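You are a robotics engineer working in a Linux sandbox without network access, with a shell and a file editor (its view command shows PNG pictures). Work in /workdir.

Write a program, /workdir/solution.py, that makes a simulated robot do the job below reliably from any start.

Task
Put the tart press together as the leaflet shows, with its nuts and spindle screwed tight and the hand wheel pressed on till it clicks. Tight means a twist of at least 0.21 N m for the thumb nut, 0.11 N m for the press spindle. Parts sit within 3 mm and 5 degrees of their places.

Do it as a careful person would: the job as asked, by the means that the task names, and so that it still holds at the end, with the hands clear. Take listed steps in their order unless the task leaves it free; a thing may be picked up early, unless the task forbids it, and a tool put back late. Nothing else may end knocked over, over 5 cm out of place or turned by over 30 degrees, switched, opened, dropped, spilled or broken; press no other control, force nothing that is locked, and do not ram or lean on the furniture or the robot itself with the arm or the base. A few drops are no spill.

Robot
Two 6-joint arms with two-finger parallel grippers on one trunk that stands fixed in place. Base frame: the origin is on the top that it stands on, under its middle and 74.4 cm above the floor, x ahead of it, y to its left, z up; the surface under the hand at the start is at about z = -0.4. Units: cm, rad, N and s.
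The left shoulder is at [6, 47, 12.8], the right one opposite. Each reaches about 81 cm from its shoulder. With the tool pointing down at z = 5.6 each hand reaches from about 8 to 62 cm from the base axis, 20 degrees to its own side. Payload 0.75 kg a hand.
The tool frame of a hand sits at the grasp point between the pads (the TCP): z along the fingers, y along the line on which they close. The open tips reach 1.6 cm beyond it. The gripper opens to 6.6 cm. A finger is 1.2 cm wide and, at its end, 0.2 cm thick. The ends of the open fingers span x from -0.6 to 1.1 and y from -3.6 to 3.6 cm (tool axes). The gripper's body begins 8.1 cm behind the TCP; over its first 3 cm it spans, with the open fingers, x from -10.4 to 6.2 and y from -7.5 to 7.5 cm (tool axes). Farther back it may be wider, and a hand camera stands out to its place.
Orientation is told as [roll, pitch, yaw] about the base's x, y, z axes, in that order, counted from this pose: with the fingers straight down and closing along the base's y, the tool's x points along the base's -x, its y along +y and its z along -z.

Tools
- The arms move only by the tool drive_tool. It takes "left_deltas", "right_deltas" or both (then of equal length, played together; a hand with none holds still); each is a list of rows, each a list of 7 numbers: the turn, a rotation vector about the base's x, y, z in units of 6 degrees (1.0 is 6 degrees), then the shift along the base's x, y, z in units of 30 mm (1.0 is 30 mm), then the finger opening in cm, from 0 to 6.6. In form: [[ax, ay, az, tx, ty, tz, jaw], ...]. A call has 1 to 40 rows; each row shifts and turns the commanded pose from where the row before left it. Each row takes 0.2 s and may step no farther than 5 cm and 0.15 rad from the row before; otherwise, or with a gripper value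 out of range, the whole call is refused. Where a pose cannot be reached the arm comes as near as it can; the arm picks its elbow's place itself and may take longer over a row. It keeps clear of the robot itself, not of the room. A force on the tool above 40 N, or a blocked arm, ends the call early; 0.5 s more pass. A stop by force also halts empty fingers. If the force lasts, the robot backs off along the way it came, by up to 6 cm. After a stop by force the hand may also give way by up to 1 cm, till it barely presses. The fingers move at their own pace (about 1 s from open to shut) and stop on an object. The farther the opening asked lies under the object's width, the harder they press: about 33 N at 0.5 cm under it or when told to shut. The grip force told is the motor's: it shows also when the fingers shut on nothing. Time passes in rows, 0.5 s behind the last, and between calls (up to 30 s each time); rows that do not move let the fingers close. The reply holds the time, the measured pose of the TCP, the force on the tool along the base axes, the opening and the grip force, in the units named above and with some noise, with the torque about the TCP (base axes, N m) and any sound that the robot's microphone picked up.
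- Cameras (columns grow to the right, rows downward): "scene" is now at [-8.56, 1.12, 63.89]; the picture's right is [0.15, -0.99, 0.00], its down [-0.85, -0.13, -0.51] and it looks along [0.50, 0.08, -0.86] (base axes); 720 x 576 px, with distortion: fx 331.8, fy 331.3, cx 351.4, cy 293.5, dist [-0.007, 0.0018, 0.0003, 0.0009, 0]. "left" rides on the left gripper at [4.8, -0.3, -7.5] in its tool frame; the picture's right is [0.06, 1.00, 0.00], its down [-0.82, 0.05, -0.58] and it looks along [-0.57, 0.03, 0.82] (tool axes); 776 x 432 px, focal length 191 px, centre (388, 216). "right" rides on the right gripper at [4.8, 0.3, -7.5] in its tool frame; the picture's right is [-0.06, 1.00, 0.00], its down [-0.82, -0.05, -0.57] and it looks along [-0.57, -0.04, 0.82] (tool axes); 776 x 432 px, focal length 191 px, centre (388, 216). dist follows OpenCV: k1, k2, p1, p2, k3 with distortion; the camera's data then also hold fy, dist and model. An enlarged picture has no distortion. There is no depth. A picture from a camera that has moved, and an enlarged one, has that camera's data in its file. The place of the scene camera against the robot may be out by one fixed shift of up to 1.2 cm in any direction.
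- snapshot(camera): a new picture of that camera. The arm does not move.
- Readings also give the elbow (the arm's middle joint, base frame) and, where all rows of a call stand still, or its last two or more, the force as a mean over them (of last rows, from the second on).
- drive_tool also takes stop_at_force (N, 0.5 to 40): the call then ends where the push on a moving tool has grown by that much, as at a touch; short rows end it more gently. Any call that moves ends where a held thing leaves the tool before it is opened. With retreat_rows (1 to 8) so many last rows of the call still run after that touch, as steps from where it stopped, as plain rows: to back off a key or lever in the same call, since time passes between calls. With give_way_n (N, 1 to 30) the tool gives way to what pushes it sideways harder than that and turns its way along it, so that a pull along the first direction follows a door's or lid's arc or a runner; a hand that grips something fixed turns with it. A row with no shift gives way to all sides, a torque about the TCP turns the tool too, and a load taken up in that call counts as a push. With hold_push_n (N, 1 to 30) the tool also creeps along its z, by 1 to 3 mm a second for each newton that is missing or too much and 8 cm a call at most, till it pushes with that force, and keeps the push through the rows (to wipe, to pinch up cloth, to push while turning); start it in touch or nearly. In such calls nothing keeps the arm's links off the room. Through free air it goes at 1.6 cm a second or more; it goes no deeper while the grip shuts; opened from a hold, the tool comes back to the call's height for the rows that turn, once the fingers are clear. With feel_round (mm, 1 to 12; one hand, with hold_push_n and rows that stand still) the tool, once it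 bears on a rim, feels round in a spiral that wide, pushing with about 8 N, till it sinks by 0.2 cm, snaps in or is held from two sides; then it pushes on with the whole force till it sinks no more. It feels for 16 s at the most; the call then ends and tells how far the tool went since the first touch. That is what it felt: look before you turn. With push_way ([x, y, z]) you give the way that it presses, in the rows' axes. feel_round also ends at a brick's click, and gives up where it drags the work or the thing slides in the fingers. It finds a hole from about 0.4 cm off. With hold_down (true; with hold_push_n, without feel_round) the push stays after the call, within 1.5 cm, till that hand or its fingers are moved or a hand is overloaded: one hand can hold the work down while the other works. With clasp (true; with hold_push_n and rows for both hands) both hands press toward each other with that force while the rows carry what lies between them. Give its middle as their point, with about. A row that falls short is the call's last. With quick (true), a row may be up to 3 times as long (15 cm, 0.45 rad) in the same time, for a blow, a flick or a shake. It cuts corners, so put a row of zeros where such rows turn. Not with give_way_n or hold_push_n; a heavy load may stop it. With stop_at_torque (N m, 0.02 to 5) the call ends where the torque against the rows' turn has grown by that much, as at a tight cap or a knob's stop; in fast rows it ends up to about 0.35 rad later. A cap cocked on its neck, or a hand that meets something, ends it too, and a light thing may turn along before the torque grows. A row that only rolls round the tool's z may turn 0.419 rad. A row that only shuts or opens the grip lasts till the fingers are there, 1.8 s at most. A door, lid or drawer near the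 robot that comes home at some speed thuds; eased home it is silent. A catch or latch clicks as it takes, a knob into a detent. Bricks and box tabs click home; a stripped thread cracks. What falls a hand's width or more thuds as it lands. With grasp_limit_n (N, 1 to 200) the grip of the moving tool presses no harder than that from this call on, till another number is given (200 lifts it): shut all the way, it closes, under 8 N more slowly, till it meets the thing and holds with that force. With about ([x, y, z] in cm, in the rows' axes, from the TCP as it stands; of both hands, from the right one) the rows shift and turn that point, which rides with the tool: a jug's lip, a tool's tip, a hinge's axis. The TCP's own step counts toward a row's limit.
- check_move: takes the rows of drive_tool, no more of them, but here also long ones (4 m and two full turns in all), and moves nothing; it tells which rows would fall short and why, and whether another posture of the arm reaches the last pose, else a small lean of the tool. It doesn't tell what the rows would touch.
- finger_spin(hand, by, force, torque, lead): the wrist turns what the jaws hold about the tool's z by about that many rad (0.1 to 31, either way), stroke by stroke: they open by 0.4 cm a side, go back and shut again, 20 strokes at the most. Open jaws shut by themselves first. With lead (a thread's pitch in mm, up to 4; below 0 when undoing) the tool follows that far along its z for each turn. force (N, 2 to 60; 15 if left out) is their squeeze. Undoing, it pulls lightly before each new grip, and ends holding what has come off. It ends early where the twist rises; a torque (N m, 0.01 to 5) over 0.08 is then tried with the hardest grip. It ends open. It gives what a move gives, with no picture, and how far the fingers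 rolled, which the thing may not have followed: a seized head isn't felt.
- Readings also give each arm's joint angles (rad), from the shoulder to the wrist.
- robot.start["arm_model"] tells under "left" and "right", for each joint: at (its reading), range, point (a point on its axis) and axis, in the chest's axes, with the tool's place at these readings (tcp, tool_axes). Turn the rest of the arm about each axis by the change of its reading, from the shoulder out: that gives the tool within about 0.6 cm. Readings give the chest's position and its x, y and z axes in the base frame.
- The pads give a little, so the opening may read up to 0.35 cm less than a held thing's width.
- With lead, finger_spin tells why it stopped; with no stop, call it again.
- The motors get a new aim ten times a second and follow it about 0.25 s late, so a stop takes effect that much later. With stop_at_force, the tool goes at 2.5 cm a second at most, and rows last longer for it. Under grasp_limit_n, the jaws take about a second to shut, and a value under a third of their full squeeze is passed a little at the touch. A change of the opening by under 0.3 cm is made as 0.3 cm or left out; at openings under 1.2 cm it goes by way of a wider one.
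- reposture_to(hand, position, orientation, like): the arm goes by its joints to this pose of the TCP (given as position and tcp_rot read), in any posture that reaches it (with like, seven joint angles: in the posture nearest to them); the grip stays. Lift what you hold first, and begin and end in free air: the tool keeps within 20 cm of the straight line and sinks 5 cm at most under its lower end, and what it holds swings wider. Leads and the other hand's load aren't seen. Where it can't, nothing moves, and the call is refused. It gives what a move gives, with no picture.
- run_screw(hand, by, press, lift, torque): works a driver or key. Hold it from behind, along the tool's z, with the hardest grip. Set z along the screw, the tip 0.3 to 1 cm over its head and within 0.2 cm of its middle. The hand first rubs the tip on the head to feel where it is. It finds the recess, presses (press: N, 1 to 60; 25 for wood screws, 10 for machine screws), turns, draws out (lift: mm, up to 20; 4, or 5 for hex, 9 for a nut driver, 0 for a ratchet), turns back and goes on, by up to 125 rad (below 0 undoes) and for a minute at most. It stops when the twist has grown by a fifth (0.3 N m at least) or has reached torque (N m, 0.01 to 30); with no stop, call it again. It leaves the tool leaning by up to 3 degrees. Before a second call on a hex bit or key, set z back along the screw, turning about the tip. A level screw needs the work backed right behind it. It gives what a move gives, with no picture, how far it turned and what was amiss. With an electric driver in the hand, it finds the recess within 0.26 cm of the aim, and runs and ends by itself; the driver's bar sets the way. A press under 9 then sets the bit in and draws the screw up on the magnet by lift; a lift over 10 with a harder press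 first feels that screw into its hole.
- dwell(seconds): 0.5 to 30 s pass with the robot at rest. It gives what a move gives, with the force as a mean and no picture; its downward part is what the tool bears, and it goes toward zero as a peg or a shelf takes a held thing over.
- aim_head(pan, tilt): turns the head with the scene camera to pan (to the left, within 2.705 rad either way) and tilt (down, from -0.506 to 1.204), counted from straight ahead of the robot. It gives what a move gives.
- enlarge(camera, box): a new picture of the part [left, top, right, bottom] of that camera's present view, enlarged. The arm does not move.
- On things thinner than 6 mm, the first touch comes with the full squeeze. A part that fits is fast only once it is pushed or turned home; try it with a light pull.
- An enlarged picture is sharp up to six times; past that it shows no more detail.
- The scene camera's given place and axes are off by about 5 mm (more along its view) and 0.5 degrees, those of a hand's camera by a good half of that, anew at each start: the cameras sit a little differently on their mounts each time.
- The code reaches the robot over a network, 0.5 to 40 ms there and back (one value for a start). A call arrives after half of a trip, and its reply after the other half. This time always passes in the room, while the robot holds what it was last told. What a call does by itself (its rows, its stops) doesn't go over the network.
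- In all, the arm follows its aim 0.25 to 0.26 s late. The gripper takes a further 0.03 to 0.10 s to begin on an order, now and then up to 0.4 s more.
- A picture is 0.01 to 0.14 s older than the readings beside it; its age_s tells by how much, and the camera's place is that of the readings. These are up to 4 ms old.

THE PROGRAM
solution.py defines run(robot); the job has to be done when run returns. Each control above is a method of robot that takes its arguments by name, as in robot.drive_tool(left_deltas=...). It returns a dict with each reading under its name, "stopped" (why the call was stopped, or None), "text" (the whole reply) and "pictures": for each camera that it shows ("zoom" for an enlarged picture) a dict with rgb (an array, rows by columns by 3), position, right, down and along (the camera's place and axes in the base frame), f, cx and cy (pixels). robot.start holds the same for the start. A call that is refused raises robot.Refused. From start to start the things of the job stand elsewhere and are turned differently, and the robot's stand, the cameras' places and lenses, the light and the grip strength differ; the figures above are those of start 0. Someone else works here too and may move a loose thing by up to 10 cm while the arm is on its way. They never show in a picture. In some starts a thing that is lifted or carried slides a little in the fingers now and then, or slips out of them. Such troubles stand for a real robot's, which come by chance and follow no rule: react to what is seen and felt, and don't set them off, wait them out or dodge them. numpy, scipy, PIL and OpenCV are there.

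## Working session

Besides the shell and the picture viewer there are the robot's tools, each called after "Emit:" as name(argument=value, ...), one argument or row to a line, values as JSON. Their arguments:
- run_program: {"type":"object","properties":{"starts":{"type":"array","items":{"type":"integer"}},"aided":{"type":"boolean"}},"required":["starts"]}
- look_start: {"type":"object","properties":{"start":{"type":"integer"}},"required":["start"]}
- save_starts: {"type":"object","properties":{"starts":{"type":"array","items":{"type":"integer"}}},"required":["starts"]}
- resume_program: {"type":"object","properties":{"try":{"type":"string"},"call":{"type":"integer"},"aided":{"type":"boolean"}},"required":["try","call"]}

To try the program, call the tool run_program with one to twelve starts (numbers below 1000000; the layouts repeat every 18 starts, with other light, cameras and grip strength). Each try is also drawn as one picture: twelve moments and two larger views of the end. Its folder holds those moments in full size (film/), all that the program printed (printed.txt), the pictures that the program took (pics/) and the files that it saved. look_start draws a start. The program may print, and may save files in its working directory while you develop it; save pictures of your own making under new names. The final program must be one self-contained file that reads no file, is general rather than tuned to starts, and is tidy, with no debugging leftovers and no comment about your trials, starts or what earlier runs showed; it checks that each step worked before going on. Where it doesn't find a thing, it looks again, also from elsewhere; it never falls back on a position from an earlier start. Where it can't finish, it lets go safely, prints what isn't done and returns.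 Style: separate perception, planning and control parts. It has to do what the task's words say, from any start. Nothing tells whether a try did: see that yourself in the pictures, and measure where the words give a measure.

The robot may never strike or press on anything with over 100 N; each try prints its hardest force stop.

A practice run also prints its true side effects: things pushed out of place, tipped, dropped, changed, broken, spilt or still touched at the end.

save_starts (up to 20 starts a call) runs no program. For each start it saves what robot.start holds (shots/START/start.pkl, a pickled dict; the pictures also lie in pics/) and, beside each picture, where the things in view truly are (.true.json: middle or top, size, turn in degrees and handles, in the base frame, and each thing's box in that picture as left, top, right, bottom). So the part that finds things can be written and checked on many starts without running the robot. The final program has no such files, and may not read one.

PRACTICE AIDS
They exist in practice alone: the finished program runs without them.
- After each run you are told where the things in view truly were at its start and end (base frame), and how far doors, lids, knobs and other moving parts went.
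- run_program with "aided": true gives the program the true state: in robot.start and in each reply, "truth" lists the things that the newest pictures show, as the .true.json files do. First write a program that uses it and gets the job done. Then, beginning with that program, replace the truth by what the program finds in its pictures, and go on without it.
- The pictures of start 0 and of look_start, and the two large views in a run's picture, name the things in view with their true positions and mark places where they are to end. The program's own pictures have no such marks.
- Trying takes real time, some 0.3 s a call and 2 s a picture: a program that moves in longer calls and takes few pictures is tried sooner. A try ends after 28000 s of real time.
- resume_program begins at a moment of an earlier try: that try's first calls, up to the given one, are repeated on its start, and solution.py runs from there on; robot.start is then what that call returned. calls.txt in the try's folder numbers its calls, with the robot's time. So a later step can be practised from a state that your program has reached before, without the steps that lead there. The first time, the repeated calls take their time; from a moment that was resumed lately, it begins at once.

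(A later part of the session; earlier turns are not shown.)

```bash
cd /workdir && sed -n 1,420p src/k_task.py
```

```text
# ======================================================================
# The job
# ======================================================================

# A step of the leaflet: the part, its places along the base, and the kind of thing that guides it.  Then the heights
# of its foot: when it is home, where it meets its guide, from where it comes straight down, and how far above home
# it ends for the time being, because the hand can go no lower or its thread begins.  Then the force that sends it
# home, and the twist that makes it tight.
Step = collections.namedtuple("Step", "kind places guide foot entry clear gap push twist", defaults=(0.0, TOUCH, 0.0))
STEPS = (Step("peg", SEATS, "base", 2.2, 2.8, 2.8, push=24),
         Step("die", SEATS, "peg", 2.8, 4.0, 5.4, push=18),
         Step("tin", SEATS, "die", 4.02, 4.6, 5.4, gap=0.45),
         Step("spring", PILLARS, "base", 2.18, SHOULDER_TOP, STUD_TOP, gap=1.0),
         Step("plate", (0,), "base", 9.2, SHOULDER_TOP, STUD_TOP),
         Step("bush", PILLARS, "base", 9.2, SHOULDER_TOP, STUD_TOP, push=24),
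         Step("punch", SEATS, "plate", 6.88, 8.9, 10.4),
         Step("bar", (0,), "punch", 11.4, 12.4, 12.4),
         Step("bridge", (0,), "base", SHOULDER_TOP, STUD_TOP, STUD_TOP),
         Step("nut", PILLARS, "base", 15.65, STUD_TOP, STUD_TOP, gap=0.75, twist=0.21),
         Step("spindle", (0,), "bridge", 12.68, 16.45, 16.45, gap=1.09, twist=0.11),
         Step("wheel", (0,), "spindle", 18.5, 19.7, 19.7, push=FIRM_PUSH))
PUSH_FITS = ("peg", "bush", "wheel")
# The tops on which a dropped part may come to lie: their heights, and half their lengths and widths.
LEDGES = {"base": (2.45, (12.5, 5.5)), "plate": (10.4, (11.6, 2.8)), "bridge": (15.65, (11.6, 1.8))}
# The spindle lies on its side, and is stood in the block so that it can be gripped along its axis.
STAND_UP = Step("spindle", (0,), "block", 0.45, 2.9, 2.9)


class Fitter(Worker):
    """Takes parts and puts them in their places."""

    # ---- taking

    def sees(self, hand, thing, *spreads):
        """Looks closely at a thing, allowing for a narrow spread and then for a wide one, which needs a better match."""
        for spread, clearly in zip(spreads, (0.7, 0.77)):
            before = thing.local
            self.world.loosen(thing, np.multiply(spread, (1, 1, 1, 1, 1, thing.local[2, 2] < 0.9 or not thing.shape.round)))
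            middle = carried(self.world.pose(thing), thing.shape.middle)
            if self.look(hand, [thing], 1.6 if thing.shape.bound < 4 else 1.15, middle).get(thing, 0) > clearly:
                return True
            thing.local = before
        return False

    def lose(self, thing, reason):
        self.world.refuted.append((thing.kind, self.world.pose(thing)[:3, 3]))
        self.world.forget(thing)
        self.in_doubt = True
        raise Setback(f"the {thing.kind} {reason}")

    def hover(self, thing, choice, rise=PICK_RISE):
        """Brings the open fingers over a thing and looks at it."""
        hand, thing.grip = self.hands[choice.hand], choice.grip
        hand.jaw = openings(thing.grip)[1]
        self.travel(hand, self.room(hand).above(choice.tool, rise))
        if not self.sees(hand, thing, (0.15, 0.15, 0, 0, 0, 0.02), (0.5, 0.5, 0.1, 0.02, 0.02, 0.1)):
            self.lose(thing, "isn't where it was")
        return hand

    def inspect(self, thing):
        """Looks at a thing on the press from as near as a hand comes."""
        frame = self.world.pose(thing)
        for height in (2, 6, 10):
            choice = Planner(self.world, thing).reaching(upright(frame[:3, 3] + height * UP, yaw_of(frame)))
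            if choice.cost < np.inf:
                return self.hover(thing, choice)
        return self.lose(thing, "is out of reach")

    def reach_for(self, thing, choice, rise=PICK_RISE):
        """Brings the open fingers down round a thing."""
        before = self.world.pose(thing)
        hand = self.hover(thing, choice, rise)
        if self.in_doubt:
            raise Setback(f"something near the {thing.kind} has moved")
        tool = self.world.pose(thing) @ inverse(before) @ choice.tool
        if thing.holder and thing.shape.round:
            tool = pose(tool[:3, 3], choice.tool[:3, :3])
        above = self.room(hand).above(tool, rise)
        if np.abs(hand.miss(above, UP)[:2]).max() > 0.7:
            self.glide(hand, above)
        if self.descend(hand, tool, UP, 0.0) > 0.3:
            raise Setback(f"the {thing.kind} isn't free to be gripped")
        return hand

    def squeeze(self, hand, thing, force):
        hand.set_jaw(0.0, force)
        if not -0.6 < hand.opening - thing.grip.width < 0.25:
            raise Setback(f"the {thing.kind} was missed by the fingers")

    def grip(self, thing, choice):
        hand, world = self.reach_for(thing, choice), self.world
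        hand.relax(0.5)
        self.squeeze(hand, thing, thing.grip.force)
        held = inverse(hand.tool) @ world.pose(thing)
        held[1, 3] -= carried(held, UP * thing.grip.height)[1]
        thing.handled, thing.suspect = True, thing.holder is world.base
        world.put(thing, hand.name, hand.tool @ held, (0.06, 0.04, 0.05) + (thing.grip.tilt,) * 3)
        return hand

    def take(self, thing, choice):
        hand = self.grip(thing, choice)
        self.glide(hand, self.room(hand).above(hand.tool, PICK_RISE))
        self.check_hold(hand)

    def check_hold(self, hand):
        """Finds how the held thing sits in the fingers."""
        thing = hand.load
        firm = (0.06, 0.02, 0.08, *np.multiply(thing.grip.tilt, (0.5, 1.5, 0.5)))
        if not (self.sees(hand, thing, firm, (0.4, 0.03, 0.4, 0.03, 0.25, 0.03)) or thing.suspect):
            thing.suspect = True
            raise Setback(f"the {thing.kind} can't be made out in the fingers")

    # ---- putting down

    def tool_for(self, hand, frame):
        """The pose of the tool that puts what it holds at a pose, with the least turn."""
        thing = hand.load
        now = self.world.pose(thing)
        if thing.shape.round:
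            frame = pose(frame[:3, 3], turn_between(now[:3, 2], frame[:3, 2]) @ now[:3, :3])
        elif frame[:3, 0] @ now[:3, 0] < 0:
            frame = frame @ upright((0, 0, 0), np.pi)
        return frame @ inverse(thing.local)

    def bring_over(self, hand, goal):
        """Carries the held thing to where it can come straight down on a goal."""
        thing = hand.load
        for _ in range(3):
            held, choice = thing.local, Planner(self.world, thing).hovering(goal)
            if choice.cost == np.inf:
                raise Setback(f"the {thing.kind} can't be put down as it is held")
            self.travel(hand, choice.tool)
            self.check_hold(hand)
            if np.abs(carried(held, thing.shape.skin) - carried(thing.local, thing.shape.skin)).max() < 0.4:
                return

    def insert(self, hand, step, x):
        """Lines the held thing up just above the height at which it meets its guide, and lowers it."""
        thing, entry = hand.load, step.entry - step.foot
        lowest = step.gap if step.gap and not step.twist else step.gap - 0.6
        for attempt in range(3):
            self.descend(hand, self.tool_for(hand, self.goal(step, x).pose), thing.local[:3, 3], entry + 0.9)
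            self.check_hold(hand)
            tool, foot = self.tool_for(hand, self.goal(step, x).pose), thing.local[:3, 3]
            if np.abs(hand.miss(tool, foot) * (4, 4, 0, 40, 40, 50)).max() > 1:
                self.glide(hand, raised(tool, entry + 1.6))
                self.glide(hand, raised(tool, entry + 1.0))
            if step.kind == "tin":
                lowest = max(step.clear + 0.2 - tip_height(tool, hand.opening), 0.1)
            self.descend(hand, tool, foot, max(entry, lowest))
            height = self.descend(hand, tool, foot, lowest, 0.0, TOUCH + 5 * attempt)
            if step.push > TOUCH and height < entry - 0.1:
                height = self.descend(hand, tool, foot, lowest, 0.0, step.push)
            self.world.loosen(self.holder(step), (0.08, 0.08, 0, 0, 0, 0.008))
            if height - max(step.gap, lowest) < np.clip(step.clear - step.foot - step.gap - 0.25, 0.15, 0.6):
                return
            self.world.loosen(thing, (0, 0, 0, 0.01, 0.015, 0))
            self.glide(hand, raised(hand.tool, entry + 1.6 - height), free=False)
        thing.suspect = True
        raise Setback(f"the {thing.kind} doesn't go home")

    def withdraw(self, hand, thing):
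        """Takes the hand off a thing, and looks where that rests."""
        hand.relax()
        hand.set_jaw(openings(thing.grip)[1])
        self.glide(hand, raised(hand.tool, PICK_RISE))
        near = (0.08, 0.08, 0.2, 0.025, 0.025, 0.02) if thing.holder else (0.2, 0.2, 0.01, 0.003, 0.003, 0.04)
        if not self.sees(hand, thing, near, np.multiply(near, (5, 5, 4, 10, 10, 4))):
            self.lose(thing, "isn't where it was put")

    def rise(self, hand, step):
        """Lifts the hand and what it holds straight off the press."""
        lowest = self.world.pose(hand.load)[:3, 3] if hand.load else carried(hand.tool, UP)
        if within(np.abs(carried(inverse(self.world.pose(self.world.base)), lowest)), (0, 0), (13, 5)):
            self.lift(hand, max(step.clear + 2 - lowest[2], 0))

    def release(self, hand, holder, frame):
        thing = hand.load
        thing.suspect = False
        self.world.put(thing, holder, self.tool_for(hand, frame) @ thing.local, np.zeros(6))
        self.withdraw(hand, thing)

    def press(self, thing, step, x):
        """Presses a push fit home with the fingertips."""
        grip, home = GRIPS[thing.kind], self.goal(step, x).pose
        top = raised(home, thing.shape.height - grip.height + grip.depth + TIP_PADDING)
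        choice = Planner(self.world, thing).reaching(top)
        if choice.cost == np.inf:
            raise Setback(f"no hand can press the {thing.kind}")
        hand = self.hands[choice.hand]
        hand.jaw = 1.0 if thing.kind == "peg" else 2.2
        self.travel(hand, raised(choice.tool, PICK_RISE - 0.7))
        self.look(hand)
        tool = self.goal(step, x).pose @ inverse(home) @ choice.tool
        self.descend(hand, tool, UP, thing.local[2, 3] - step.foot + 0.3)
        self.descend(hand, tool, UP, -0.7, 0.0, FIRM_PUSH)
        felt = tip_height(hand.tool, hand.opening) - thing.shape.height - step.foot
        self.world.put(thing, self.world.base, raised(self.goal(step, x).pose, max(felt, 0)), np.zeros(6))
        self.glide(hand, raised(hand.tool, 1.0), free=False)
        self.withdraw(hand, thing)
        if felt < -0.5:
            raise Setback(f"the fingertips went past the {thing.kind}")

    def lower(self, hand, frame):
        tool, foot = self.tool_for(hand, frame), hand.load.local[:3, 3]
        self.descend(hand, tool, foot, 0.6)
        self.descend(hand, tool, foot, -0.8 if hand.load.grip.force > TOUCH else -0.1, 0.0)
        self.release(hand, None, frame)

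    def put_down(self, hand, stop):
        self.bring_over(hand, stop)
        if self.in_doubt:
            raise Setback("something on the table has moved")
        self.lower(hand, stop.pose)

    def slide(self, thing):
        """Draws a long thing into the open by one end.  It stays low, because the other end may swing down."""
        choice, end = Planner(self.world, thing).sliding(self.world.pose(thing))
        if choice.cost == np.inf:
            self.lose(thing, "offers no grasp")
        hand = self.grip(thing, choice)
        thing.suspect = True
        self.glide(hand, self.room(hand).above(hand.tool, 1.0), free=False)
        self.glide(hand, raised(self.tool_for(hand, end), 1.0), free=False)
        self.lower(hand, end)

    # ---- screwing

    def steady(self, hand, thing, step, rise=0.0):
        """Brings the open fingertips to a height over their hold on a part, which is deeper till the part is seated."""
        for gain in [0.9] + [0.5] * 7:
            lean = angle_between(-hand.tool[:3, 2], UP)
            height = thing.grip.height + 0.15 + lean - np.clip(thing.local[2, 3] - step.foot, 0, lean + 0.05) + rise
            pad = carried(hand.tool, UP * (FINGER_SECTIONS[0, 0] - thing.grip.depth))
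            miss = self.world.pose(thing)[:3, 3] + UP * height - pad
            if np.abs(miss).max() < 0.16 + 0.25 * rise:
                return
            hand.bend(np.clip(gain * miss, -0.7, 0.7))

    def regrip(self, hand, thing, step, roll, force):
        """Lets go of a part on its thread, turns the last joint to an angle, and grips the part again."""
        hand.set_jaw(openings(thing.grip)[1])
        hand.settle()
        self.steady(hand, thing, step, 0.45)
        hand.roll(roll)
        self.world.loosen(self.world.base, (0.03, 0.03, 0, 0, 0, 0.003))
        if not self.sees(hand, thing, (0, 0, 0.15, 0, 0, 0), (0.05, 0.05, 0.4, 0.03, 0.03, 0)):
            self.lose(thing, "has left its thread")
        self.steady(hand, thing, step)
        self.squeeze(hand, thing, force)

    def tighten(self, hand, thing, step):
        """Turns a seated part on with a firm grip.  Tells whether it bore its twist on top of the wrist's friction."""
        self.regrip(hand, thing, step, -0.5, HARDEST)
        felt = [0.0, 0.0]
        while hand.aim[5] < 0.7 and np.mean(felt[-2:]) < 1.5 * step.twist + 0.1:
            hand.roll(hand.aim[5] + (0.07 if len(felt) > 4 and np.mean(felt[-2:]) < 0.09 else 0.03))
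            felt.append(hand.twist)
        return np.convolve(felt[-6:], (0.5, 0.5)).max() > step.twist + 0.12

    def stroke(self, hand, thing, step):
        """Turns a part on with a grip so light that it slips once the part is seated.  Tells whether it is."""
        first, last = self.room(hand, [thing]).rolls(hand.angles, openings(thing.grip)[1])
        near = thing.local[2, 3] < step.foot + 0.38
        self.regrip(hand, thing, step, first, 12 if near else 8)
        gripped = hand.tool
        if thing.local[2, 3] > step.foot + step.gap - 0.2:
            hand.bend(-0.15 * UP)
        for angle in np.linspace(first, last, 7 if near else 2)[1:]:
            hand.roll(angle)
            if hand.twist > 0.13 or np.linalg.norm(hand.miss(gripped, UP)[:3] / (0.27, 0.27, 0.5)) > 1:
                return near
        return thing.local[2, 3] < step.foot + 0.03

    def screw(self, thing, step):
        """Runs a part down its thread and tightens it."""
        hand = self.reach_for(thing, Planner(self.world, thing).spinning(self.world.pose(thing)), SPIN_RISE)
        for count in range(1, 31):
            if (self.stroke(hand, thing, step) or count % 12 == 0) and self.tighten(hand, thing, step):
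                hand.set_jaw(openings(thing.grip)[1])
                self.glide(hand, raised(hand.tool, SPIN_RISE))
                return
        raise Setback(f"the {thing.kind} turns without end")

    # ---- the leaflet's steps

    def holder(self, step):
        return self.world.block if step is STAND_UP else self.world.base

    def goal(self, step, x):
        """Where a part belongs, given where its guides truly are."""
        offsets = [thing.local[:2, 3] - (thing.place, 0) for thing in self.world.of_kind(step.guide)
                   if thing.place is not None and abs(thing.place - x) < 4]
        place = np.r_[np.mean(offsets or [(0, 0)], 0) + (x, 0), step.foot]
        return Goal(self.world.pose(self.holder(step)) @ pose(place), step.clear - step.foot + 2.0, step.gap,
                    1.25 if step is STAND_UP else 0.45)

    def fit(self, hand, step, x):
        self.bring_over(hand, self.goal(step, x))
        self.insert(hand, step, x)
        self.release(hand, self.holder(step), raised(self.goal(step, x).pose, step.gap * bool(step.twist)))
        self.rise(hand, step)

    def is_seated(self, thing, step, x):
        turn = 0.0 if thing.shape.round else wrapped(yaw_of(thing.local), np.pi)
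        return (thing.holder is self.world.base and np.abs(thing.local[:3, 3] - (x, 0, step.foot)).max() < 0.3
                and max(angle_between(thing.local[:3, 2], UP), abs(turn)) < np.radians(5))

    def finish(self, thing, step, x):
        """Screws or presses home a part that is on its guide, and checks that it sits in its place."""
        def unclicked():
            return step.kind == "wheel" and not any(hand.clicks for hand in self.hands.values())

        if step.twist:
            self.screw(thing, step)
        elif step.kind in ("peg", "bush") or unclicked():
            self.press(thing, step, x)
        if self.is_seated(thing, step, x) and not unclicked():
            thing.place = x

    def take_stock(self, step, x):
        """Looks again for all things; for a part that a hand has lost also at its place, in the block and on the press."""
        world = self.world
        unfitted = [thing for thing in world.of_kind(step.kind) if thing.place is None]
        lost = [thing for thing in unfitted if not thing.known] * any(thing.handled for thing in unfitted)
        self.survey()
        self.in_doubt = False
        for thing, guide in itertools.product(lost, [step] + [STAND_UP] * (step.kind == "spindle")):
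            heights = np.linspace(guide.foot, guide.entry, 1 + int(guide.entry - guide.foot))
            leans = (0, 0.3, 0.6) if thing.shape.round and len(heights) < 5 else (0,)
            rests = [pose(UP * (height + lean), rotation((lean, 0, 0))) for height in heights for lean in leans]
            self.rummage(thing, self.holder(guide), x, (2, 2), rests, guided=True)
        self.search(toppled=True)
        for thing, (kind, (height, span)) in itertools.product(lost, LEDGES.items()):
            if kind == "base" or world.of_kind(kind)[0].place is not None:
                self.rummage(thing, world.base, 0, span, [raised(rest, height) for rest in thing.shape.rests])
        for tin in world.of_kind("tin"):
            if any(thing.known for thing in lost) and tin.place is not None and self.overview.belies(tin):
                self.lose(tin, "has been knocked out of its die")

    def part_for(self, step, x):
        """The part that is in hand, or else the free one nearest to a place."""
        if self.in_doubt:
            self.take_stock(step, x)
        world, place = self.world, self.goal(step, x).pose[:3, 3]
        things = [thing for thing in world.of_kind(step.kind) if thing.known and thing.place is None]
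        if not things or not world.base.known:
            self.in_doubt = True
            raise Setback(f"no {step.kind if world.base.known else 'base'} is to be seen")
        return min(things, key=lambda thing: (thing.holder not in HANDS, flat_distance(world.pose(thing)[:3, 3], place)))

    def move(self, thing, step, x):
        """Takes a part to its place, or to a stop on the way there."""
        if step.kind == "spindle" and abs(thing.local[2, 2]) < 0.87:
            step = STAND_UP
        planner, goal = Planner(self.world, thing), self.goal(step, x)
        if thing.holder not in HANDS:
            choice = planner.first_grasp(self.world.pose(thing), goal)
            if choice.cost == np.inf:
                self.slide(thing)
                return
            self.take(thing, choice)
        hand = self.hands[thing.holder]
        self.rise(hand, step)
        stop = planner.next_stop(goal)
        if stop is goal:
            self.fit(hand, step, x)
        else:
            thing.stopovers += 1
            self.put_down(hand, stop)

    def advance(self, step, x):
        """Does the next thing that brings a part toward a place."""
        def on_guide():
            return (thing.holder is self.world.base and flat_distance(thing.local[:3, 3], (x, 0)) < 0.3
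                    and thing.local[2, 3] < step.entry + 0.1 and thing.local[2, 2] > 0.985)

        thing = self.part_for(step, x)
        if thing.holder is self.world.base and not (on_guide() and self.world.doubt(thing, thing.holder).max() < 0.25):
            self.inspect(thing)
        if not on_guide() or not (step.twist or step.kind in PUSH_FITS or self.is_seated(thing, step, x)):
            self.move(thing, step, x)
        if on_guide():
            self.finish(thing, step, x)
        if thing.holder is self.world.base and thing.place is None:
            raise Setback(f"the {thing.kind} doesn't sit in its place")

    def recover(self, step):
        """Frees the hands after a setback."""
        for hand in self.hands.values():
            if hand.load:
                hand.call("dwell", seconds=1.5)
                if hand.opening < 0.5 * hand.load.grip.width:
                    self.world.forget(hand.load)
                    self.in_doubt = True
            if not hand.load and hand.jaw == 0:
                hand.relax()
                hand.set_jaw(min(hand.opening + 1.3, 6.6))
            if hand.tool[2, 3] < STUD_TOP + 5:
                self.lift(hand, 2.0)
            self.rise(hand, step)

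    def undone(self):
        """The steps and places that still lack their parts, in the leaflet's order."""
        return [(step, x) for step in STEPS for x in step.places
                if not any(thing.place == x for thing in self.world.of_kind(step.kind))]

    def accomplish(self, step, x):
        """Works at a place till it is another's turn.  Tells whether it got so far."""
        self.world.mishaps.clear()
        self.world.refuted.clear()
        for hand in self.hands.values():
            hand.clicks = 0
        for _ in range(14):
            try:
                self.advance(step, x)
            except (Setback, self.robot.Refused) as setback:
                print(f"Setback: {setback}.")
                self.world.mishaps.append(self.last_goal)
                with contextlib.suppress(Setback, self.robot.Refused):
```

```bash
cd /workdir && sed -n 420,450p src/k_task.py; cat src/a_head.py src/c_parts.py
```

```text
                with contextlib.suppress(Setback, self.robot.Refused):
                    self.recover(step)
            if (step, x) not in self.undone()[:1]:
                return True
        return False

    def assemble(self):
        for _ in range(2 * len(self.undone())):
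            if not (self.undone() and self.accomplish(*self.undone()[0])):
                return

    def stand_back(self):
        """Puts down whatever is still held and takes the hands clear."""
        for hand in sorted(self.hands.values(), key=lambda hand: not hand.load) * 2:
            with contextlib.suppress(Setback, self.robot.Refused):
                if hand.load:
                    self.put_down(hand, Planner(self.world, hand.load).any_stop())
                self.park(hand)


def run(robot):
    fitter = Fitter(robot)
    fitter.get_ready()
    fitter.assemble()
    fitter.stand_back()
    undone = [step.kind for step, _ in fitter.undone()]
    print("Not fitted: " + ", ".join(undone) + "." if undone else "The press is put together.")
"""Puts the tart press together as its leaflet shows.

Lengths are in cm, angles in rad.  A pose is a 4 x 4 matrix.
"""
import collections
import contextlib
import copy
import functools
import itertools

import cv2
import numpy as np
from scipy.linalg import block_diag
from scipy.ndimage import map_coordinates
from scipy.spatial import cKDTree
from scipy.spatial.transform import Rotation

cv2.setNumThreads(1)

HANDS = ("left", "right")
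UP = np.array([0.0, 0.0, 1.0])
FINGERS_DOWN = np.diag([-1.0, 1.0, -1.0])


class Setback(Exception):
    """A step has not worked."""


# ======================================================================
# Geometry
# ======================================================================

def unit(v):
    return v / np.maximum(np.linalg.norm(v, axis=-1, keepdims=True), 1e-12)


def rotation(vector):
    return cv2.Rodrigues(np.array(vector, float))[0]


def rotation_vector(matrix):
    return Rotation.from_matrix(matrix).as_rotvec()


def turn_between(a, b):
    """The shortest rotation that takes direction a to direction b."""
    axis = np.cross(a, b)
    return rotation(unit(axis) * np.arctan2(np.linalg.norm(axis), np.dot(a, b)))


def angle_between(a, b):
    return float(np.arctan2(np.linalg.norm(np.cross(a, b)), np.dot(a, b)))


def wrapped(angle, period=2 * np.pi):
    return (angle + period / 2) % period - period / 2


def pose(position=(0, 0, 0), axes=None):
    result = np.eye(4)
    result[:3, 3] = position
    if axes is not None:
        result[:3, :3] = axes
    return result


def upright(position, yaw=0.0):
    return pose(position, rotation(UP * yaw))


def yaw_of(frame):
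    return float(np.arctan2(frame[1, 0], frame[0, 0]))


def inverse(frame):
    return pose(-frame[:3, :3].T @ frame[:3, 3], frame[:3, :3].T)


def carried(frame, points):
    return np.asarray(points, float) @ frame[:3, :3].T + frame[:3, 3]


def shifted(frame, shift):
    return pose(frame[:3, 3] + shift, frame[:3, :3])


def raised(frame, height):
    return shifted(frame, UP * height)


def nudged(frame, twist):
    """The frame, shifted by twist[:3] and turned by twist[3:] in its own axes."""
    return frame @ pose(twist[:3], rotation(twist[3:]))


def twist_between(a, b):
    """The twist that nudges frame a into frame b."""
    step = inverse(a) @ b
    return np.r_[step[:3, 3], rotation_vector(step[:3, :3])]


def adjoint(frame):
    """Takes a twist from the frame's axes to those of its parent."""
    result = np.zeros((6, 6))
    result[:3, :3] = result[3:, 3:] = frame[:3, :3]
    result[:3, 3:] = np.cross(frame[:3, 3], frame[:3, :3].T).T
    return result


def flat_distance(a, b):
    return float(np.hypot(a[0] - b[0], a[1] - b[1]))


# ======================================================================
# The kit
# ======================================================================

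PILLARS, SEATS = (-9.7, 9.7), (-3.7, 3.7)
SHOULDER_TOP, STUD_TOP = 14.05, 16.7


def drilled(length, width, height, holes, chamfer=0.08):
    slab = Slab(length, width, height, 0.64, 0.02, [(x, radius + chamfer + 0.02) for x, radius in holes])
    return [slab] + [bore(x, radius, 0, height, chamfer) for x, radius in holes]


SHAPES = {
    "base": Shape(
        Slab(25, 11, 2.12, 0.3, 0.14, [(x, 1.05) for x in SEATS]),
        *[Lathe([(2.76, 2.12), (2.76, 2.8), (1.09, 2.8), (1.0, 2.7), (1.0, 2.2), (0, 2.2)], x) for x in SEATS],
        *[Lathe([(0.8, 2.12), (0.8, SHOULDER_TOP - 0.1), (0.7, SHOULDER_TOP), (0, SHOULDER_TOP)], x) for x in PILLARS],
        *[Lathe([(0.39, SHOULDER_TOP), (0.39, STUD_TOP - 0.1), (0.29, STUD_TOP), (0, STUD_TOP)], x, 0.015)
          for x in PILLARS]),
    "peg": Shape(Lathe([(0, 0), (0.8, 0), (0.94, 0.14), (0.94, 1.64), (0.8, 1.78), (0, 1.78)]), reversible=True),
    "die": Shape(Lathe([(1.0, 0), (2.72, 0), (2.8, 0.08), (2.8, 2.57), (2.76, 2.61), (2.44, 2.61), (1.7, 1.22),
                        (1.14, 1.22), (1.0, 1.08), (1.0, 0)])),
    "tin": Shape(Lathe([(0, 0), (1.6, 0), (2.66, 2.07), (1.55, 0.08), (0, 0.08)], rough=0.06)),
    "spring": Shape(Lathe([(0.95, 0), (1.25, 0), (1.4, 0.15), (1.4, 6.75), (1.25, 6.9), (1.1, 6.9), (0.95, 6.75),
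                           (0.95, 0)], rough=0.05, creases=False), reversible=True),
    "plate": Shape(*drilled(23.22, 5.62, 1.2, [(x, 1.22) for x in PILLARS] + [(x, 2.22) for x in SEATS]),
                   reversible=True),
    "bush": Shape(Lathe([(0.85, 0), (0.95, 0), (1.04, 0.1), (1.04, 1.2), (1.45, 1.2), (1.45, 2.2), (0.95, 2.2),
                         (0.85, 2.1), (0.85, 0)])),
    "punch": Shape(Lathe([(0, 0), (1.39, 0), (2.15, 1.7), (2.15, 3.52), (2.6, 3.52), (2.6, 4.52), (0.6, 4.52),
                          (0.6, 5.4), (0.5, 5.5), (0, 5.5)])),
    "bar": Shape(*drilled(11.01, 2.81, 1.2, [(x, 0.67) for x in SEATS]), reversible=True),
    "bridge": Shape(*drilled(23.21, 3.61, 1.6, [(x, 0.45) for x in PILLARS]),
                    Lathe([(1.5, 1.6), (1.5, 2.34), (1.44, 2.4), (0.74, 2.4), (0.64, 2.3), (0.64, 1.6)])),
    "nut": Shape(Lathe([(0, 0), (0.9, 0), (0.9, 0.35), (1.46, 0.35), (1.46, 1.57), (0, 1.57)], rough=0.05),
                 Lathe([(0.46, 1.58), (0.38, 1.575)])),
    "spindle": Shape(Lathe([(0, 0), (0.46, 0), (0.56, 0.1), (0.56, 4.4)], rough=0.04),
                     Lathe([(0, 4.4), (1.39, 4.4), (1.39, 5.8), (0, 5.8)], rough=0.02),
                     Lathe([(0.5, 5.8), (0.5, 6.9), (0.4, 7.0), (0, 7.0)])),
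    "wheel": Shape(Lathe([(0, 0), (1.37, 0), (1.37, 1.5)]),
                   Lathe([(0, 1.5), (2.76, 1.5), (2.76, 2.4), (2.46, 2.7), (1.95, 2.7), (1.75, 2.33), (0, 2.33)],
                         rough=0.05)),
    "block": Shape(*drilled(6.02, 6.02, 2.9, [(0, 0.7)])),
    "leaflet": Shape(Board(41.75, 30.2, np.pi / 6, np.linspace(0.92, 27.3, 4), np.linspace(-20.18, 20.18, 6)),
                     Board(41.75, 18, np.pi / 2)),
}

COUNTS = {"leaflet": 1, "base": 1, "peg": 2, "die": 2, "tin": 2, "spring": 2, "plate": 1, "bush": 2, "punch": 2,
          "bar": 1, "bridge": 1, "nut": 2, "spindle": 1, "wheel": 1, "block": 1}
COLOURS = {"leaflet": "printed", "base": "green", "peg": "blue", "die": "yellow", "tin": "metal", "spring": "yellow",
           "plate": "pale", "bush": "dark", "punch": "pale", "bar": "blue", "bridge": "green", "nut": "dark",
           "spindle": "metal", "wheel": "red", "block": "brown"}

# Where a part is gripped: its width there, the height of that place, how far the fingertips go past it, the squeeze,
# how far it is apt to tilt in the fingers, and how much wider these open as they come and go.
Grip = collections.namedtuple("Grip", "width height depth force tilt slack", defaults=(0.02, 1.3))
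HARDEST = 200
GRIPS = {"peg": Grip(1.88, 1.3, 0.4, HARDEST), "die": Grip(5.6, 1.6, 0.8, HARDEST), "tin": Grip(5.32, 2.0, 0.65, 6),
         "spring": Grip(2.8, 6.2, 0.7, 15, 0.005), "plate": Grip(5.62, 0.7, 0.45, HARDEST),
         "bush": Grip(2.9, 1.8, 0.35, HARDEST), "punch": Grip(5.2, 4.12, 0.35, 25), "bar": Grip(2.81, 0.7, 0.45, 25),
         "bridge": Grip(3.61, 0.85, 0.55, HARDEST), "nut": Grip(2.92, 1.0, 0.6, 20),
         "spindle": Grip(2.78, 5.1, 0.7, HARDEST), "wheel": Grip(5.52, 2.0, 0.7, HARDEST)}
SHANK_GRIP = Grip(1.12, 2.0, 0.45, HARDEST)


# ======================================================================
# The robot's build
# ======================================================================

# Sections of a finger in tool axes: z, least and most x, and its inner and outer y beyond half the opening.
FINGER_SECTIONS = np.array([(1.62, -0.23, 0.8, 0.0, 0.2), (-3.4, -2.0, 1.9, 0.4, 2.4),
                            (-4.6, -2.6, 2.6, 0.4, 2.7), (-7.3, -2.7, 2.5, 0.4, 2.95)])
# How far beyond its last section a fingertip touches.
TIP_PADDING = 0.18
# A finger's outline as the hand's camera sees it, and the stretches of it that serve as landmarks.
FINGER_OUTLINE = np.array([(1.91, 2.6, -4.0), (0.762, 0.169, 1.684), (0.8, -0.019, 1.603),
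                           (-0.226, -0.008, 1.638), (-2.216, 0.544, -4.0)])
FINGER_STRETCHES = ((0, 0.45, 0.97, 18), (2, 0.15, 0.85, 7), (3, 0.03, 0.6, 18))
# Boxes of the gripper's body in tool axes: rail, back plate, camera, camera housing and its bracket, motors.
BODY_BOXES = (((-2.0, -7.6, -10), (2.3, 7.6, -7.2)), ((-3.3, -5.0, -10), (2.9, 5.0, -9.3)),
              ((2.3, -1.4, -9.2), (6.3, 1.4, -6.9)), ((-11.4, -2.2, -13.7), (-6.5, 2.2, -9.3)),
              ((-6.5, -2.0, -13.5), (-4.0, 2.0, -11.0)), ((-4.1, -2.2, -17), (3.0, 2.2, -9.3)))
# Boxes of the trunk and of the mast that leans back from it to the head.
TRUNK_BOXES = ([((-4.6, -4.6, 0), (4.6, 4.6, 4)), ((-3.2, -3.2, 4), (3.2, 3.2, 13))]
               + [((-0.5 - 0.29 * z, -2, z), (5.2 - 0.29 * z, 2, z + 6)) for z in range(13, 55, 6)])
# The robot keeps its hands out of these balls round the foot of each arm and of the trunk.
FOOT_ZONE = np.array([(-1.6, -5.5, 6.3), (5.1, -3.7, 5.7), (5.2, 0, 5.7), (5.1, 3.7, 5.7), (-1.6, 5.5, 6.3)])
TRUNK_ZONE, ZONE_RADIUS = (-0.7, 0, 3), 5.95


def box_corners(low, high):
    return np.array(list(itertools.product(*zip(low, high))), float)


def beam_corners(a, b, half):
    length = np.linalg.norm(b - a)
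    return carried(pose(a, turn_between(UP, unit(b - a))), box_corners((-half,) * 3, (half, half, length + half)))


def finger_pieces(opening):
    """The corners of the convex pieces of both fingers."""
    return [np.array([(x, side * (opening / 2 + y), s[0]) for s in pair for x in s[1:3] for y in s[3:]])
            for side in (-1, 1) for pair in zip(FINGER_SECTIONS, FINGER_SECTIONS[1:])]


def tip_height(tool, opening):
    return carried(tool, np.concatenate(finger_pieces(opening)))[:, 2].min() - TIP_PADDING


def finger_edges(opening):
    rows = []
    for i, first, last, count in FINGER_STRETCHES:
        a, b = FINGER_OUTLINE[i:i + 2] + (0, opening / 2, 0)
        for share, mirror in itertools.product(np.linspace(first, last, count), ((1, 1, 1), (1, -1, 1))):
            rows.append(np.r_[(a + share * (b - a)) * mirror, unit(b - a) * mirror, 0, 0, 0, 1, 0])
    return np.array(rows)
```

```bash
cd /workdir && cat src/b_shapes.py src/e_picture.py
```

```text
class Lathe:
    """A solid of revolution about the upright line through (x, 0).

    The profile lists (radius, height) with the material on its left.  An edge
    is a row of eleven numbers: place, direction, outward direction, weight, and
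    roughness, which is how far flutes, coils or threads stray from the profile.
    """

    def __init__(self, profile, x=0.0, rough=0.0, creases=True):
        self.profile = np.array(profile, float)
        self.origin = np.array([x, 0.0, 0.0])
        self.rough = rough
        self.creases = creases
        along = unit(np.diff(self.profile, axis=0))
        self.normals = np.stack([along[:, 1], -along[:, 0]], 1)

    def edges(self, eye, spacing):
        eye = eye - self.origin
        rows = np.concatenate(list(self._rings(eye, spacing)) + list(self._flanks(eye, spacing)))
        rows[:, :3] += self.origin
        return rows

    def _rings(self, eye, spacing):
        last = len(self.normals) - 1
        for i, (radius, height) in enumerate(self.profile):
            if radius < 0.05:
                continue
            count = int(np.clip(2 * np.pi * round(radius, 1) / spacing, 12, 120))
            angle = (np.arange(count) + 0.5 * i) * 2 * np.pi / count
            out = np.stack([np.cos(angle), np.sin(angle), 0 * angle], 1)
            points = out * radius + UP * height
            faces = [out * n[0] + UP * n[1] for n in self.normals[[max(i - 1, 0), min(i, last)]]]
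            tangents = np.stack([-out[:, 1], out[:, 0], out[:, 2]], 1)
            yield edge_rows(points, tangents, faces, eye, self.rough, self.creases)

    def _flanks(self, eye, spacing):
        reach, bearing = max(np.hypot(eye[0], eye[1]), 1e-6), np.arctan2(eye[1], eye[0])
        for a, b, normal in zip(self.profile, self.profile[1:], self.normals):
            length = round(float(np.hypot(*(b - a))), 1)
            if normal[0] < 0.3 or length < 0.3:
                continue
            cosine = (a[0] - (eye[2] - a[1]) * normal[1] / normal[0]) / reach
            if abs(cosine) >= 1:
                continue
            count = max(2, int(length / spacing))
            section = a + (b - a) * ((np.arange(count) + 0.5) / count)[:, None]
            for side in (-1, 1):
                angle = bearing + side * np.arccos(cosine)
                plane = np.array([[np.cos(angle), np.sin(angle), 0], UP])
                rest = np.r_[unit(b - a) @ plane, normal @ plane, 1.0, self.rough]
                yield np.hstack([section @ plane, np.tile(rest, (count, 1))])

    def hides(self, points, eye):
        start = (points - self.origin)[:, None]
        ray = (eye - points)[:, None]
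        a, b = self.profile[:-1], self.profile[1:]
        level = np.abs(b[:, 1] - a[:, 1]) < 1e-6
        with np.errstate(all="ignore"):
            t = (a[level, 1] - start[..., 2]) / ray[..., 2]
            radius = np.hypot(start[..., 0] + t * ray[..., 0], start[..., 1] + t * ray[..., 1])
            hit = ((t > 0) & (t < 1) & ((radius - a[level, 0]) * (radius - b[level, 0]) < 0)).any(1)
            a, b = a[~level], b[~level]
            slope = (b[:, 0] - a[:, 0]) / (b[:, 1] - a[:, 1])
            radius, growth = a[:, 0] + slope * (start[..., 2] - a[:, 1]), slope * ray[..., 2]
            square = ray[..., 0] ** 2 + ray[..., 1] ** 2 - growth ** 2
            linear = start[..., 0] * ray[..., 0] + start[..., 1] * ray[..., 1] - radius * growth
            root = np.sqrt(linear ** 2 - square * (start[..., 0] ** 2 + start[..., 1] ** 2 - radius ** 2))
            for t in ((-linear - root) / square, (-linear + root) / square):
                height = start[..., 2] + t * ray[..., 2]
                hit |= ((t > 0) & (t < 1) & ((height - a[:, 1]) * (height - b[:, 1]) < 0)).any(1)
        return hit

    def skin(self, spacing):
        """Points all over the surface."""
        rings = []
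        for a, b in zip(self.profile, self.profile[1:]):
            for radius, height in np.linspace(a, b, 2 + int(np.hypot(*(b - a)) / spacing)):
                angle = np.linspace(0, 2 * np.pi, 6 + int(2 * np.pi * radius / spacing), endpoint=False)
                rings.append(np.stack([radius * np.cos(angle), radius * np.sin(angle), height + 0 * angle], 1))
        return np.concatenate(rings) + self.origin


class Slab:
    """A flat bar along x with rounded corners, bevelled edges and holes (x, radius)."""

    def __init__(self, length, width, height, corner, bevel, holes=()):
        self.half = np.array([length / 2, width / 2])
        self.height, self.corner, self.bevel, self.holes = height, corner, bevel, holes

    def _outline(self, spacing):
        points, normals = [], []
        inner = self.half - self.corner
        centres = inner * np.array([[1, 1], [-1, 1], [-1, -1], [1, -1]])
        for i, centre in enumerate(centres):
            count = max(1, int(round(self.corner, 1) * np.pi / 2 / spacing))
            angle = (i + (np.arange(count) + 0.5) / count) * np.pi / 2
            normals.append(np.stack([np.cos(angle), np.sin(angle)], 1))
            points.append(centre + self.corner * normals[-1])
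            count = max(2, int(2 * round(self.half[i % 2], 0) / spacing))
            share = ((np.arange(count) + 0.5) / count)[:, None]
            normals.append(np.tile([np.cos((i + 1) * np.pi / 2), np.sin((i + 1) * np.pi / 2)], (count, 1)))
            points.append(centre + share * (centres[(i + 1) % 4] - centre) + self.corner * normals[-1])
        return [np.pad(np.concatenate(rows), ((0, 0), (0, 1))) for rows in (points, normals)]

    def edges(self, eye, spacing):
        points, out = self._outline(spacing)
        tangents = np.stack([-out[:, 1], out[:, 0], out[:, 2]], 1)
        faces = [0 * out - UP, unit(out - UP), out, unit(out + UP), 0 * out + UP]
        levels = ((self.bevel, 0), (0, self.bevel), (0, self.height - self.bevel), (self.bevel, self.height))
        return np.concatenate([edge_rows(points - inset * out + UP * height, tangents, faces[i:i + 2], eye)
                               for i, (inset, height) in enumerate(levels)])

    def _covers(self, places):
        beyond = np.maximum(np.abs(places[..., :2]) - (self.half - self.corner), 0)
        inside = np.hypot(beyond[..., 0], beyond[..., 1]) < self.corner - self.bevel
        for x, radius in self.holes:
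            inside &= np.hypot(places[..., 0] - x, places[..., 1]) > radius
        return inside

    def hides(self, points, eye):
        ray = eye - points
        with np.errstate(all="ignore"):
            low, high = (np.r_[-self.half, 0] - points) / ray, (np.r_[self.half, self.height] - points) / ray
        enter = np.maximum(np.minimum(low, high).max(1), 0)
        leave = np.minimum(np.maximum(low, high).min(1), 1)
        hit = enter < leave
        t = enter[hit, None] + (leave - enter)[hit, None] * np.linspace(0.01, 0.99, 5)
        hit[hit] = self._covers(points[hit, None] + t[..., None] * ray[hit, None]).any(1)
        return hit

    def skin(self, spacing):
        xs, ys = (np.linspace(-half, half, 2 + int(2 * half / spacing)) for half in self.half)
        top = np.array([(x, y, self.height) for x in xs for y in ys])
        outline = self._outline(spacing)[0]
        return np.concatenate([top[self._covers(top)], outline, outline + UP * self.height])


class Board:
    """A thin board that rises from the y axis and leans toward +x, with lines printed across it and up it."""

    def __init__(self, width, length, lean, rows=(), columns=()):
        self.frame, self.width, self.length = pose(axes=rotation((0, lean, 0))), width, length
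        self.lines = [line for ys, zs in (((-width / 2, width / 2), (0, length)), (columns, rows))
                      for line in [((0, ys[0], z), (0, ys[-1], z)) for z in zs]
                      + [((0, y, zs[0]), (0, y, zs[-1])) for y in ys]]

    def edges(self, eye, spacing):
        return np.array([np.r_[point, unit(b - a), unit(eye - point), 1, 0.08]
                         for a, b in carried(self.frame, self.lines)
                         for point in np.linspace(a, b, int(np.linalg.norm(b - a) / max(spacing, 1.5)))])

    def hides(self, points, eye):
        points, eye = carried(inverse(self.frame), points), carried(inverse(self.frame), eye)
        crossing = points + (eye - points) * points[:, :1] / (points[:, :1] - eye[0] + 1e-9)
        return ((points[:, 0] * eye[0] < 0) & (np.abs(crossing[:, 1]) < self.width / 2)
                & (crossing[:, 2] > 0) & (crossing[:, 2] < self.length))

    def skin(self, spacing):
        return carried(self.frame, list(itertools.product(
            [0], np.linspace(-self.width / 2, self.width / 2, int(self.width / spacing)),
            np.linspace(0, self.length, int(self.length / spacing)))))


CREASE_WEIGHT = 0.3


def edge_rows(points, tangents, faces, eye, rough=0.0, creases=True):
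    """Rows for an edge between two faces.  Outlines weigh more than creases."""
    shown = sum(((eye - points) * face).sum(1) > 0 for face in faces)
    weights = np.array([0.0, 1.0, CREASE_WEIGHT * creases])[shown]
    return np.column_stack([points, tangents, unit(faces[0] + faces[1]), weights, rough + 0 * weights])[weights > 0]


class Shape:
    """A rigid thing made of lathes and slabs, standing on z = 0."""

    def __init__(self, *solids, reversible=False):
        self.solids, self.reversible = solids, reversible
        skin = np.concatenate([solid.skin(0.7) for solid in solids])
        self.skin = skin[np.unique(np.round(skin / 0.35), axis=0, return_index=True)[1]]
        self.height = float(skin[:, 2].max())
        self.radius = float(np.hypot(skin[:, 0], skin[:, 1]).max())
        self.middle = UP * self.height / 2
        self.bound = float(np.linalg.norm(skin - self.middle, axis=1).max())
        self.round = all(isinstance(solid, Lathe) for solid in solids)

    def tipped(self, roll):
        """The pose in which it touches a table with its middle over the origin, rolled by some angle."""
        turn = rotation((-roll, 0, 0))
        return pose((0, -turn[1] @ self.middle, -(self.skin @ turn[2]).min()), turn)

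    def rests(self):
        """The poses in which it can lie on a table; first the most upright."""
        hull = cv2.approxPolyDP(cv2.convexHull(self.skin[:, 1:].astype(np.float32)), 0.06, True)[:, 0]
        balance, rests = self.skin[:, 1:].mean(0), [np.eye(4)]
        for a, b in zip(hull, np.roll(hull, -1, 0)):
            along = unit(b - a)
            roll = np.arctan2(along[1], along[0])
            if (roll > 0.3 or roll < -3.1) and (b - a) @ along > 0.7 and min((balance - a) @ along, (b - balance) @ along) > -0.4:
                rests.append(self.tipped(roll))
        rests = sorted(rests, key=lambda rest: -rest[2, 2])[:len(rests) - self.reversible]
        stands = self.skin[self.skin[:, 2] < 0.05, 1].max() > 0.1 * self.height
        return rests if stands else rests[1:2]

    def edges(self, eye, spacing):
        return np.concatenate([solid.edges(eye, spacing) for solid in self.solids])

    def hides(self, points, eye):
        ray = eye - points
        t = np.clip(((self.middle - points) * ray).sum(1) / (ray * ray).sum(1), 0, 1)
        near = np.flatnonzero(np.linalg.norm(points + t[:, None] * ray - self.middle, axis=1) < self.bound)
        hidden = np.zeros(len(points), bool)
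        for solid in self.solids:
            if len(near):
                hit = solid.hides(points[near], eye)
                hidden[near[hit]] = True
                near = near[~hit]
        return hidden


def bore(x, radius, low, high, chamfer):
    """The wall of a hole with chamfered mouths."""
    return Lathe([(radius + chamfer, high), (radius, high - chamfer), (radius, low + chamfer),
                  (radius + chamfer, low)], x)


# ======================================================================
# Perception: pictures
# ======================================================================

class Picture:
    """A picture without distortion, and where its camera is said to be."""

    def __init__(self, camera, data):
        self.camera, self.rgb, self.focal = camera, np.asarray(data["rgb"], np.uint8), float(data["f"])
        self.centre = np.array([data["cx"], data["cy"]]) - 0.5
        self.size = np.array(self.rgb.shape[1::-1])
        u, _, v = np.linalg.svd(np.array([data["right"], data["down"], data["along"]]).T)
        self.stated = pose(data["position"], u @ v)
        self.covered = np.zeros(self.rgb.shape[:2], np.uint8)

    def tones(self):
        """The smoothed colours, with more contrast in the dark."""
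        return cv2.GaussianBlur(np.sqrt(self.rgb.astype(np.float32) + 12) * 20, (0, 0), 0.7)

    def grain(self):
        steps = np.linalg.norm(self.tones[::5, 2::5][:, :self.size[0] // 5] - self.tones[::5, 1::5][:, :self.size[0] // 5],
                               axis=2)
        return max(float(np.median(steps)), 0.8)

    def pixels(self, points):
        """Where points, given in the camera's axes, are in the picture."""
        return self.centre + self.focal * points[..., :2] / np.maximum(points[..., 2:], 0.3)

    def rays(self, pixels):
        flat = (np.asarray(pixels, float) - self.centre) / self.focal
        return np.concatenate([flat, np.ones_like(flat[..., :1])], -1)

    def cells(self, pixels):
        """Row and column of pixels, and whether these show the scene rather than the robot."""
        whole = np.rint(pixels).astype(np.int32)
        column, row = np.clip(whole[..., 0], 2, self.size[0] - 3), np.clip(whole[..., 1], 2, self.size[1] - 3)
        return row, column, (column == whole[..., 0]) & (row == whole[..., 1]) & (self.covered[row, column] == 0)

    def cover(self, corners, margin):
        """Marks a convex piece of the robot, given in the camera's axes."""
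        if corners[:, 2].max() > 0.3:
            hull = cv2.convexHull(np.clip(self.pixels(corners), -2e4, 2e4).astype(np.int32))
            cv2.fillConvexPoly(self.covered, hull, 1)
            cv2.polylines(self.covered, [hull], True, 1, max(1, int(2 * margin * self.focal)))

    def edges_across(self, pixels, normals, reach, any_slant):
        """The clearest edges along each normal: their offsets in pixels and their strengths from 0 to 1."""
        steps = np.arange(-reach - 1, reach + 1.1, 0.5)
        lines = pixels[:, None] + steps[:, None] * normals[:, None]
        aside = 1.3 * normals[:, None, ::-1] * (1, -1)
        left, middle, right = (cv2.remap(self.tones, (lines + side * aside).astype(np.float32), None, cv2.INTER_CUBIC,
                                         borderMode=cv2.BORDER_REPLICATE) for side in (-1, 0, 1))
        mean = (left + middle + right) / 3
        across = np.linalg.norm(mean[:, 2:] - mean[:, :-2], axis=2)
        along = np.linalg.norm(right - left, axis=2)[:, 2:-2] / 2.6
        before, peak, after = across[:, :-2], across[:, 1:-1], across[:, 2:]
        clear = np.maximum(peak / self.grain - 1.6, 0)
        slant = np.where(any_slant, 1.3, 0.55)[:, None]
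        strengths = ((peak >= before) & (peak > after) & (along < slant * peak + self.grain)) * clear / (clear + 3)
        offsets = steps[2:-2] + 0.25 * (before - after) / np.minimum(before - 2 * peak + after, -1e-3)
        best = np.argsort(-strengths / (1 + (steps[2:-2] / reach) ** 2), axis=1)[:, :4]
        return np.take_along_axis(offsets, best, 1), np.take_along_axis(strengths, best, 1)

    def edge_layers(self, slack):
        """For eight directions: how clear an edge of that direction lies within slack pixels."""
        best = np.zeros(self.rgb.shape[:2] + (3,), np.float32)
        for channel in cv2.split(self.tones):
            dx, dy = (cv2.Sobel(channel, -1, i, 1 - i, scale=0.125) for i in (1, 0))
            best += cv2.merge([dx * dx + dy * dy, dx * dx - dy * dy, 2 * dx * dy])
        slope = np.sqrt(best[..., 0])
        clear = np.maximum((slope - 0.8 * cv2.blur(slope, (7, 7))) / self.grain - 0.8, 0)
        strength = (255 * clear / (clear + 1.5)).astype(np.uint8)
        direction = (cv2.phase(best[..., 1].copy(), best[..., 2].copy()) * 4 / np.pi).astype(np.uint8) % 8
        return np.stack([cv2.blur(cv2.dilate(strength * ((direction == i) | (direction == (i - 1) % 8)), disc(slack)),
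                                  (slack | 1, slack | 1)) for i in range(8)])


def disc(radius):
    return cv2.getStructuringElement(cv2.MORPH_ELLIPSE, (2 * radius + 1, 2 * radius + 1))


def joined(tiles):
    """The data of one picture, pieced together from enlargements of the same view."""
    focal = min(tile["f"] for tile in tiles)
    corners = np.array([(np.array(corner) - (tile["cx"], tile["cy"])) * focal / tile["f"]
                        for tile in tiles for corner in ((0, 0), tile["rgb"].shape[1::-1])])
    centre = -corners.min(0)
    size = tuple(int(n) for n in corners.max(0) + centre)
    rgb = np.zeros(size[::-1] + (3,), np.uint8)
    for tile in tiles:
        scale = focal / tile["f"]
        shift = centre - 0.5 - scale * (np.array([tile["cx"], tile["cy"]]) - 0.5)
        cv2.warpAffine(np.asarray(tile["rgb"], np.uint8), np.c_[scale * np.eye(2), shift], size, rgb,
                       cv2.INTER_CUBIC, cv2.BORDER_TRANSPARENT)
    return dict(tiles[0], rgb=rgb, f=focal, cx=centre[0], cy=centre[1])


def layer_of(normals):
    return np.rint(np.arctan2(normals[..., 1], normals[..., 0]) * 8 / np.pi).astype(int) % 8


class Outline:
    """The edges of one body that a picture should show, and how they move when the body is nudged."""

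    def __init__(self, picture, seen, edges):
        points = carried(seen, edges[:, :3])
        self.pixels = picture.pixels(points)
        tangents = unit(picture.pixels(carried(seen, edges[:, :3] + 0.01 * edges[:, 3:6])) - self.pixels)
        self.normals = tangents[:, ::-1] * (-1, 1)
        scale = picture.focal / points[:, 2]
        self.weights, self.rough = edges[:, 9], edges[:, 10] > 0
        self.blur = np.sqrt(0.4 ** 2 + (edges[:, 10] ** 2 + 0.008 ** 2) * scale ** 2)
        lens = np.zeros((len(points), 2, 3))
        lens[:, 0, 0] = lens[:, 1, 1] = 1
        lens[:, :, 2] = -points[:, :2] / points[:, 2:]
        lens = scale[:, None, None] * lens @ seen[:3, :3]
        self.flow = np.concatenate([lens, np.cross(edges[:, None, :3], lens)], 2)
        slopes = np.einsum("ni,nij->nj", self.normals, self.flow)
        swelling = np.sign((slopes[:, :3] * edges[:, 6:9]).sum(1)) * (self.weights == 1) * self.blur
        self.slopes = np.column_stack([slopes, swelling])
        self.offsets = self.strengths = None

    def probe(self, picture, reach):
        self.offsets, self.strengths = picture.edges_across(self.pixels, self.normals,
                                                            int(reach + 2 * self.blur.max()), self.rough)

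    def clearness(self, change):
        """How clear and how close the edges met after a change are, from 0 to 1."""
        misses = (self.offsets - (self.slopes @ change)[:, None]) / (self.blur[:, None] + 0.4)
        return float(np.average((self.strengths * np.exp(-misses ** 2 / 2)).max(1), weights=self.weights))

    def pull(self, change, doubt):
        """After a change (twist and swelling): the normal equations of the fit, and the share of edges met."""
        misses = self.offsets - (self.slopes @ change)[:, None]
        variance = (1.5 * self.blur) ** 2 + doubt ** 2
        odds = self.strengths * np.exp(-misses ** 2 / (2 * variance[:, None]))
        odds /= odds.sum(1, keepdims=True) + 0.06
        weights = self.weights * min(1.0, 50 / self.weights.sum()) / (self.blur ** 2 + doubt ** 2)
        return (self.slopes.T * (weights * odds.sum(1)) @ self.slopes, self.slopes.T @ (weights * (odds * misses).sum(1)),
                float(np.average(odds.sum(1), weights=self.weights)))
```

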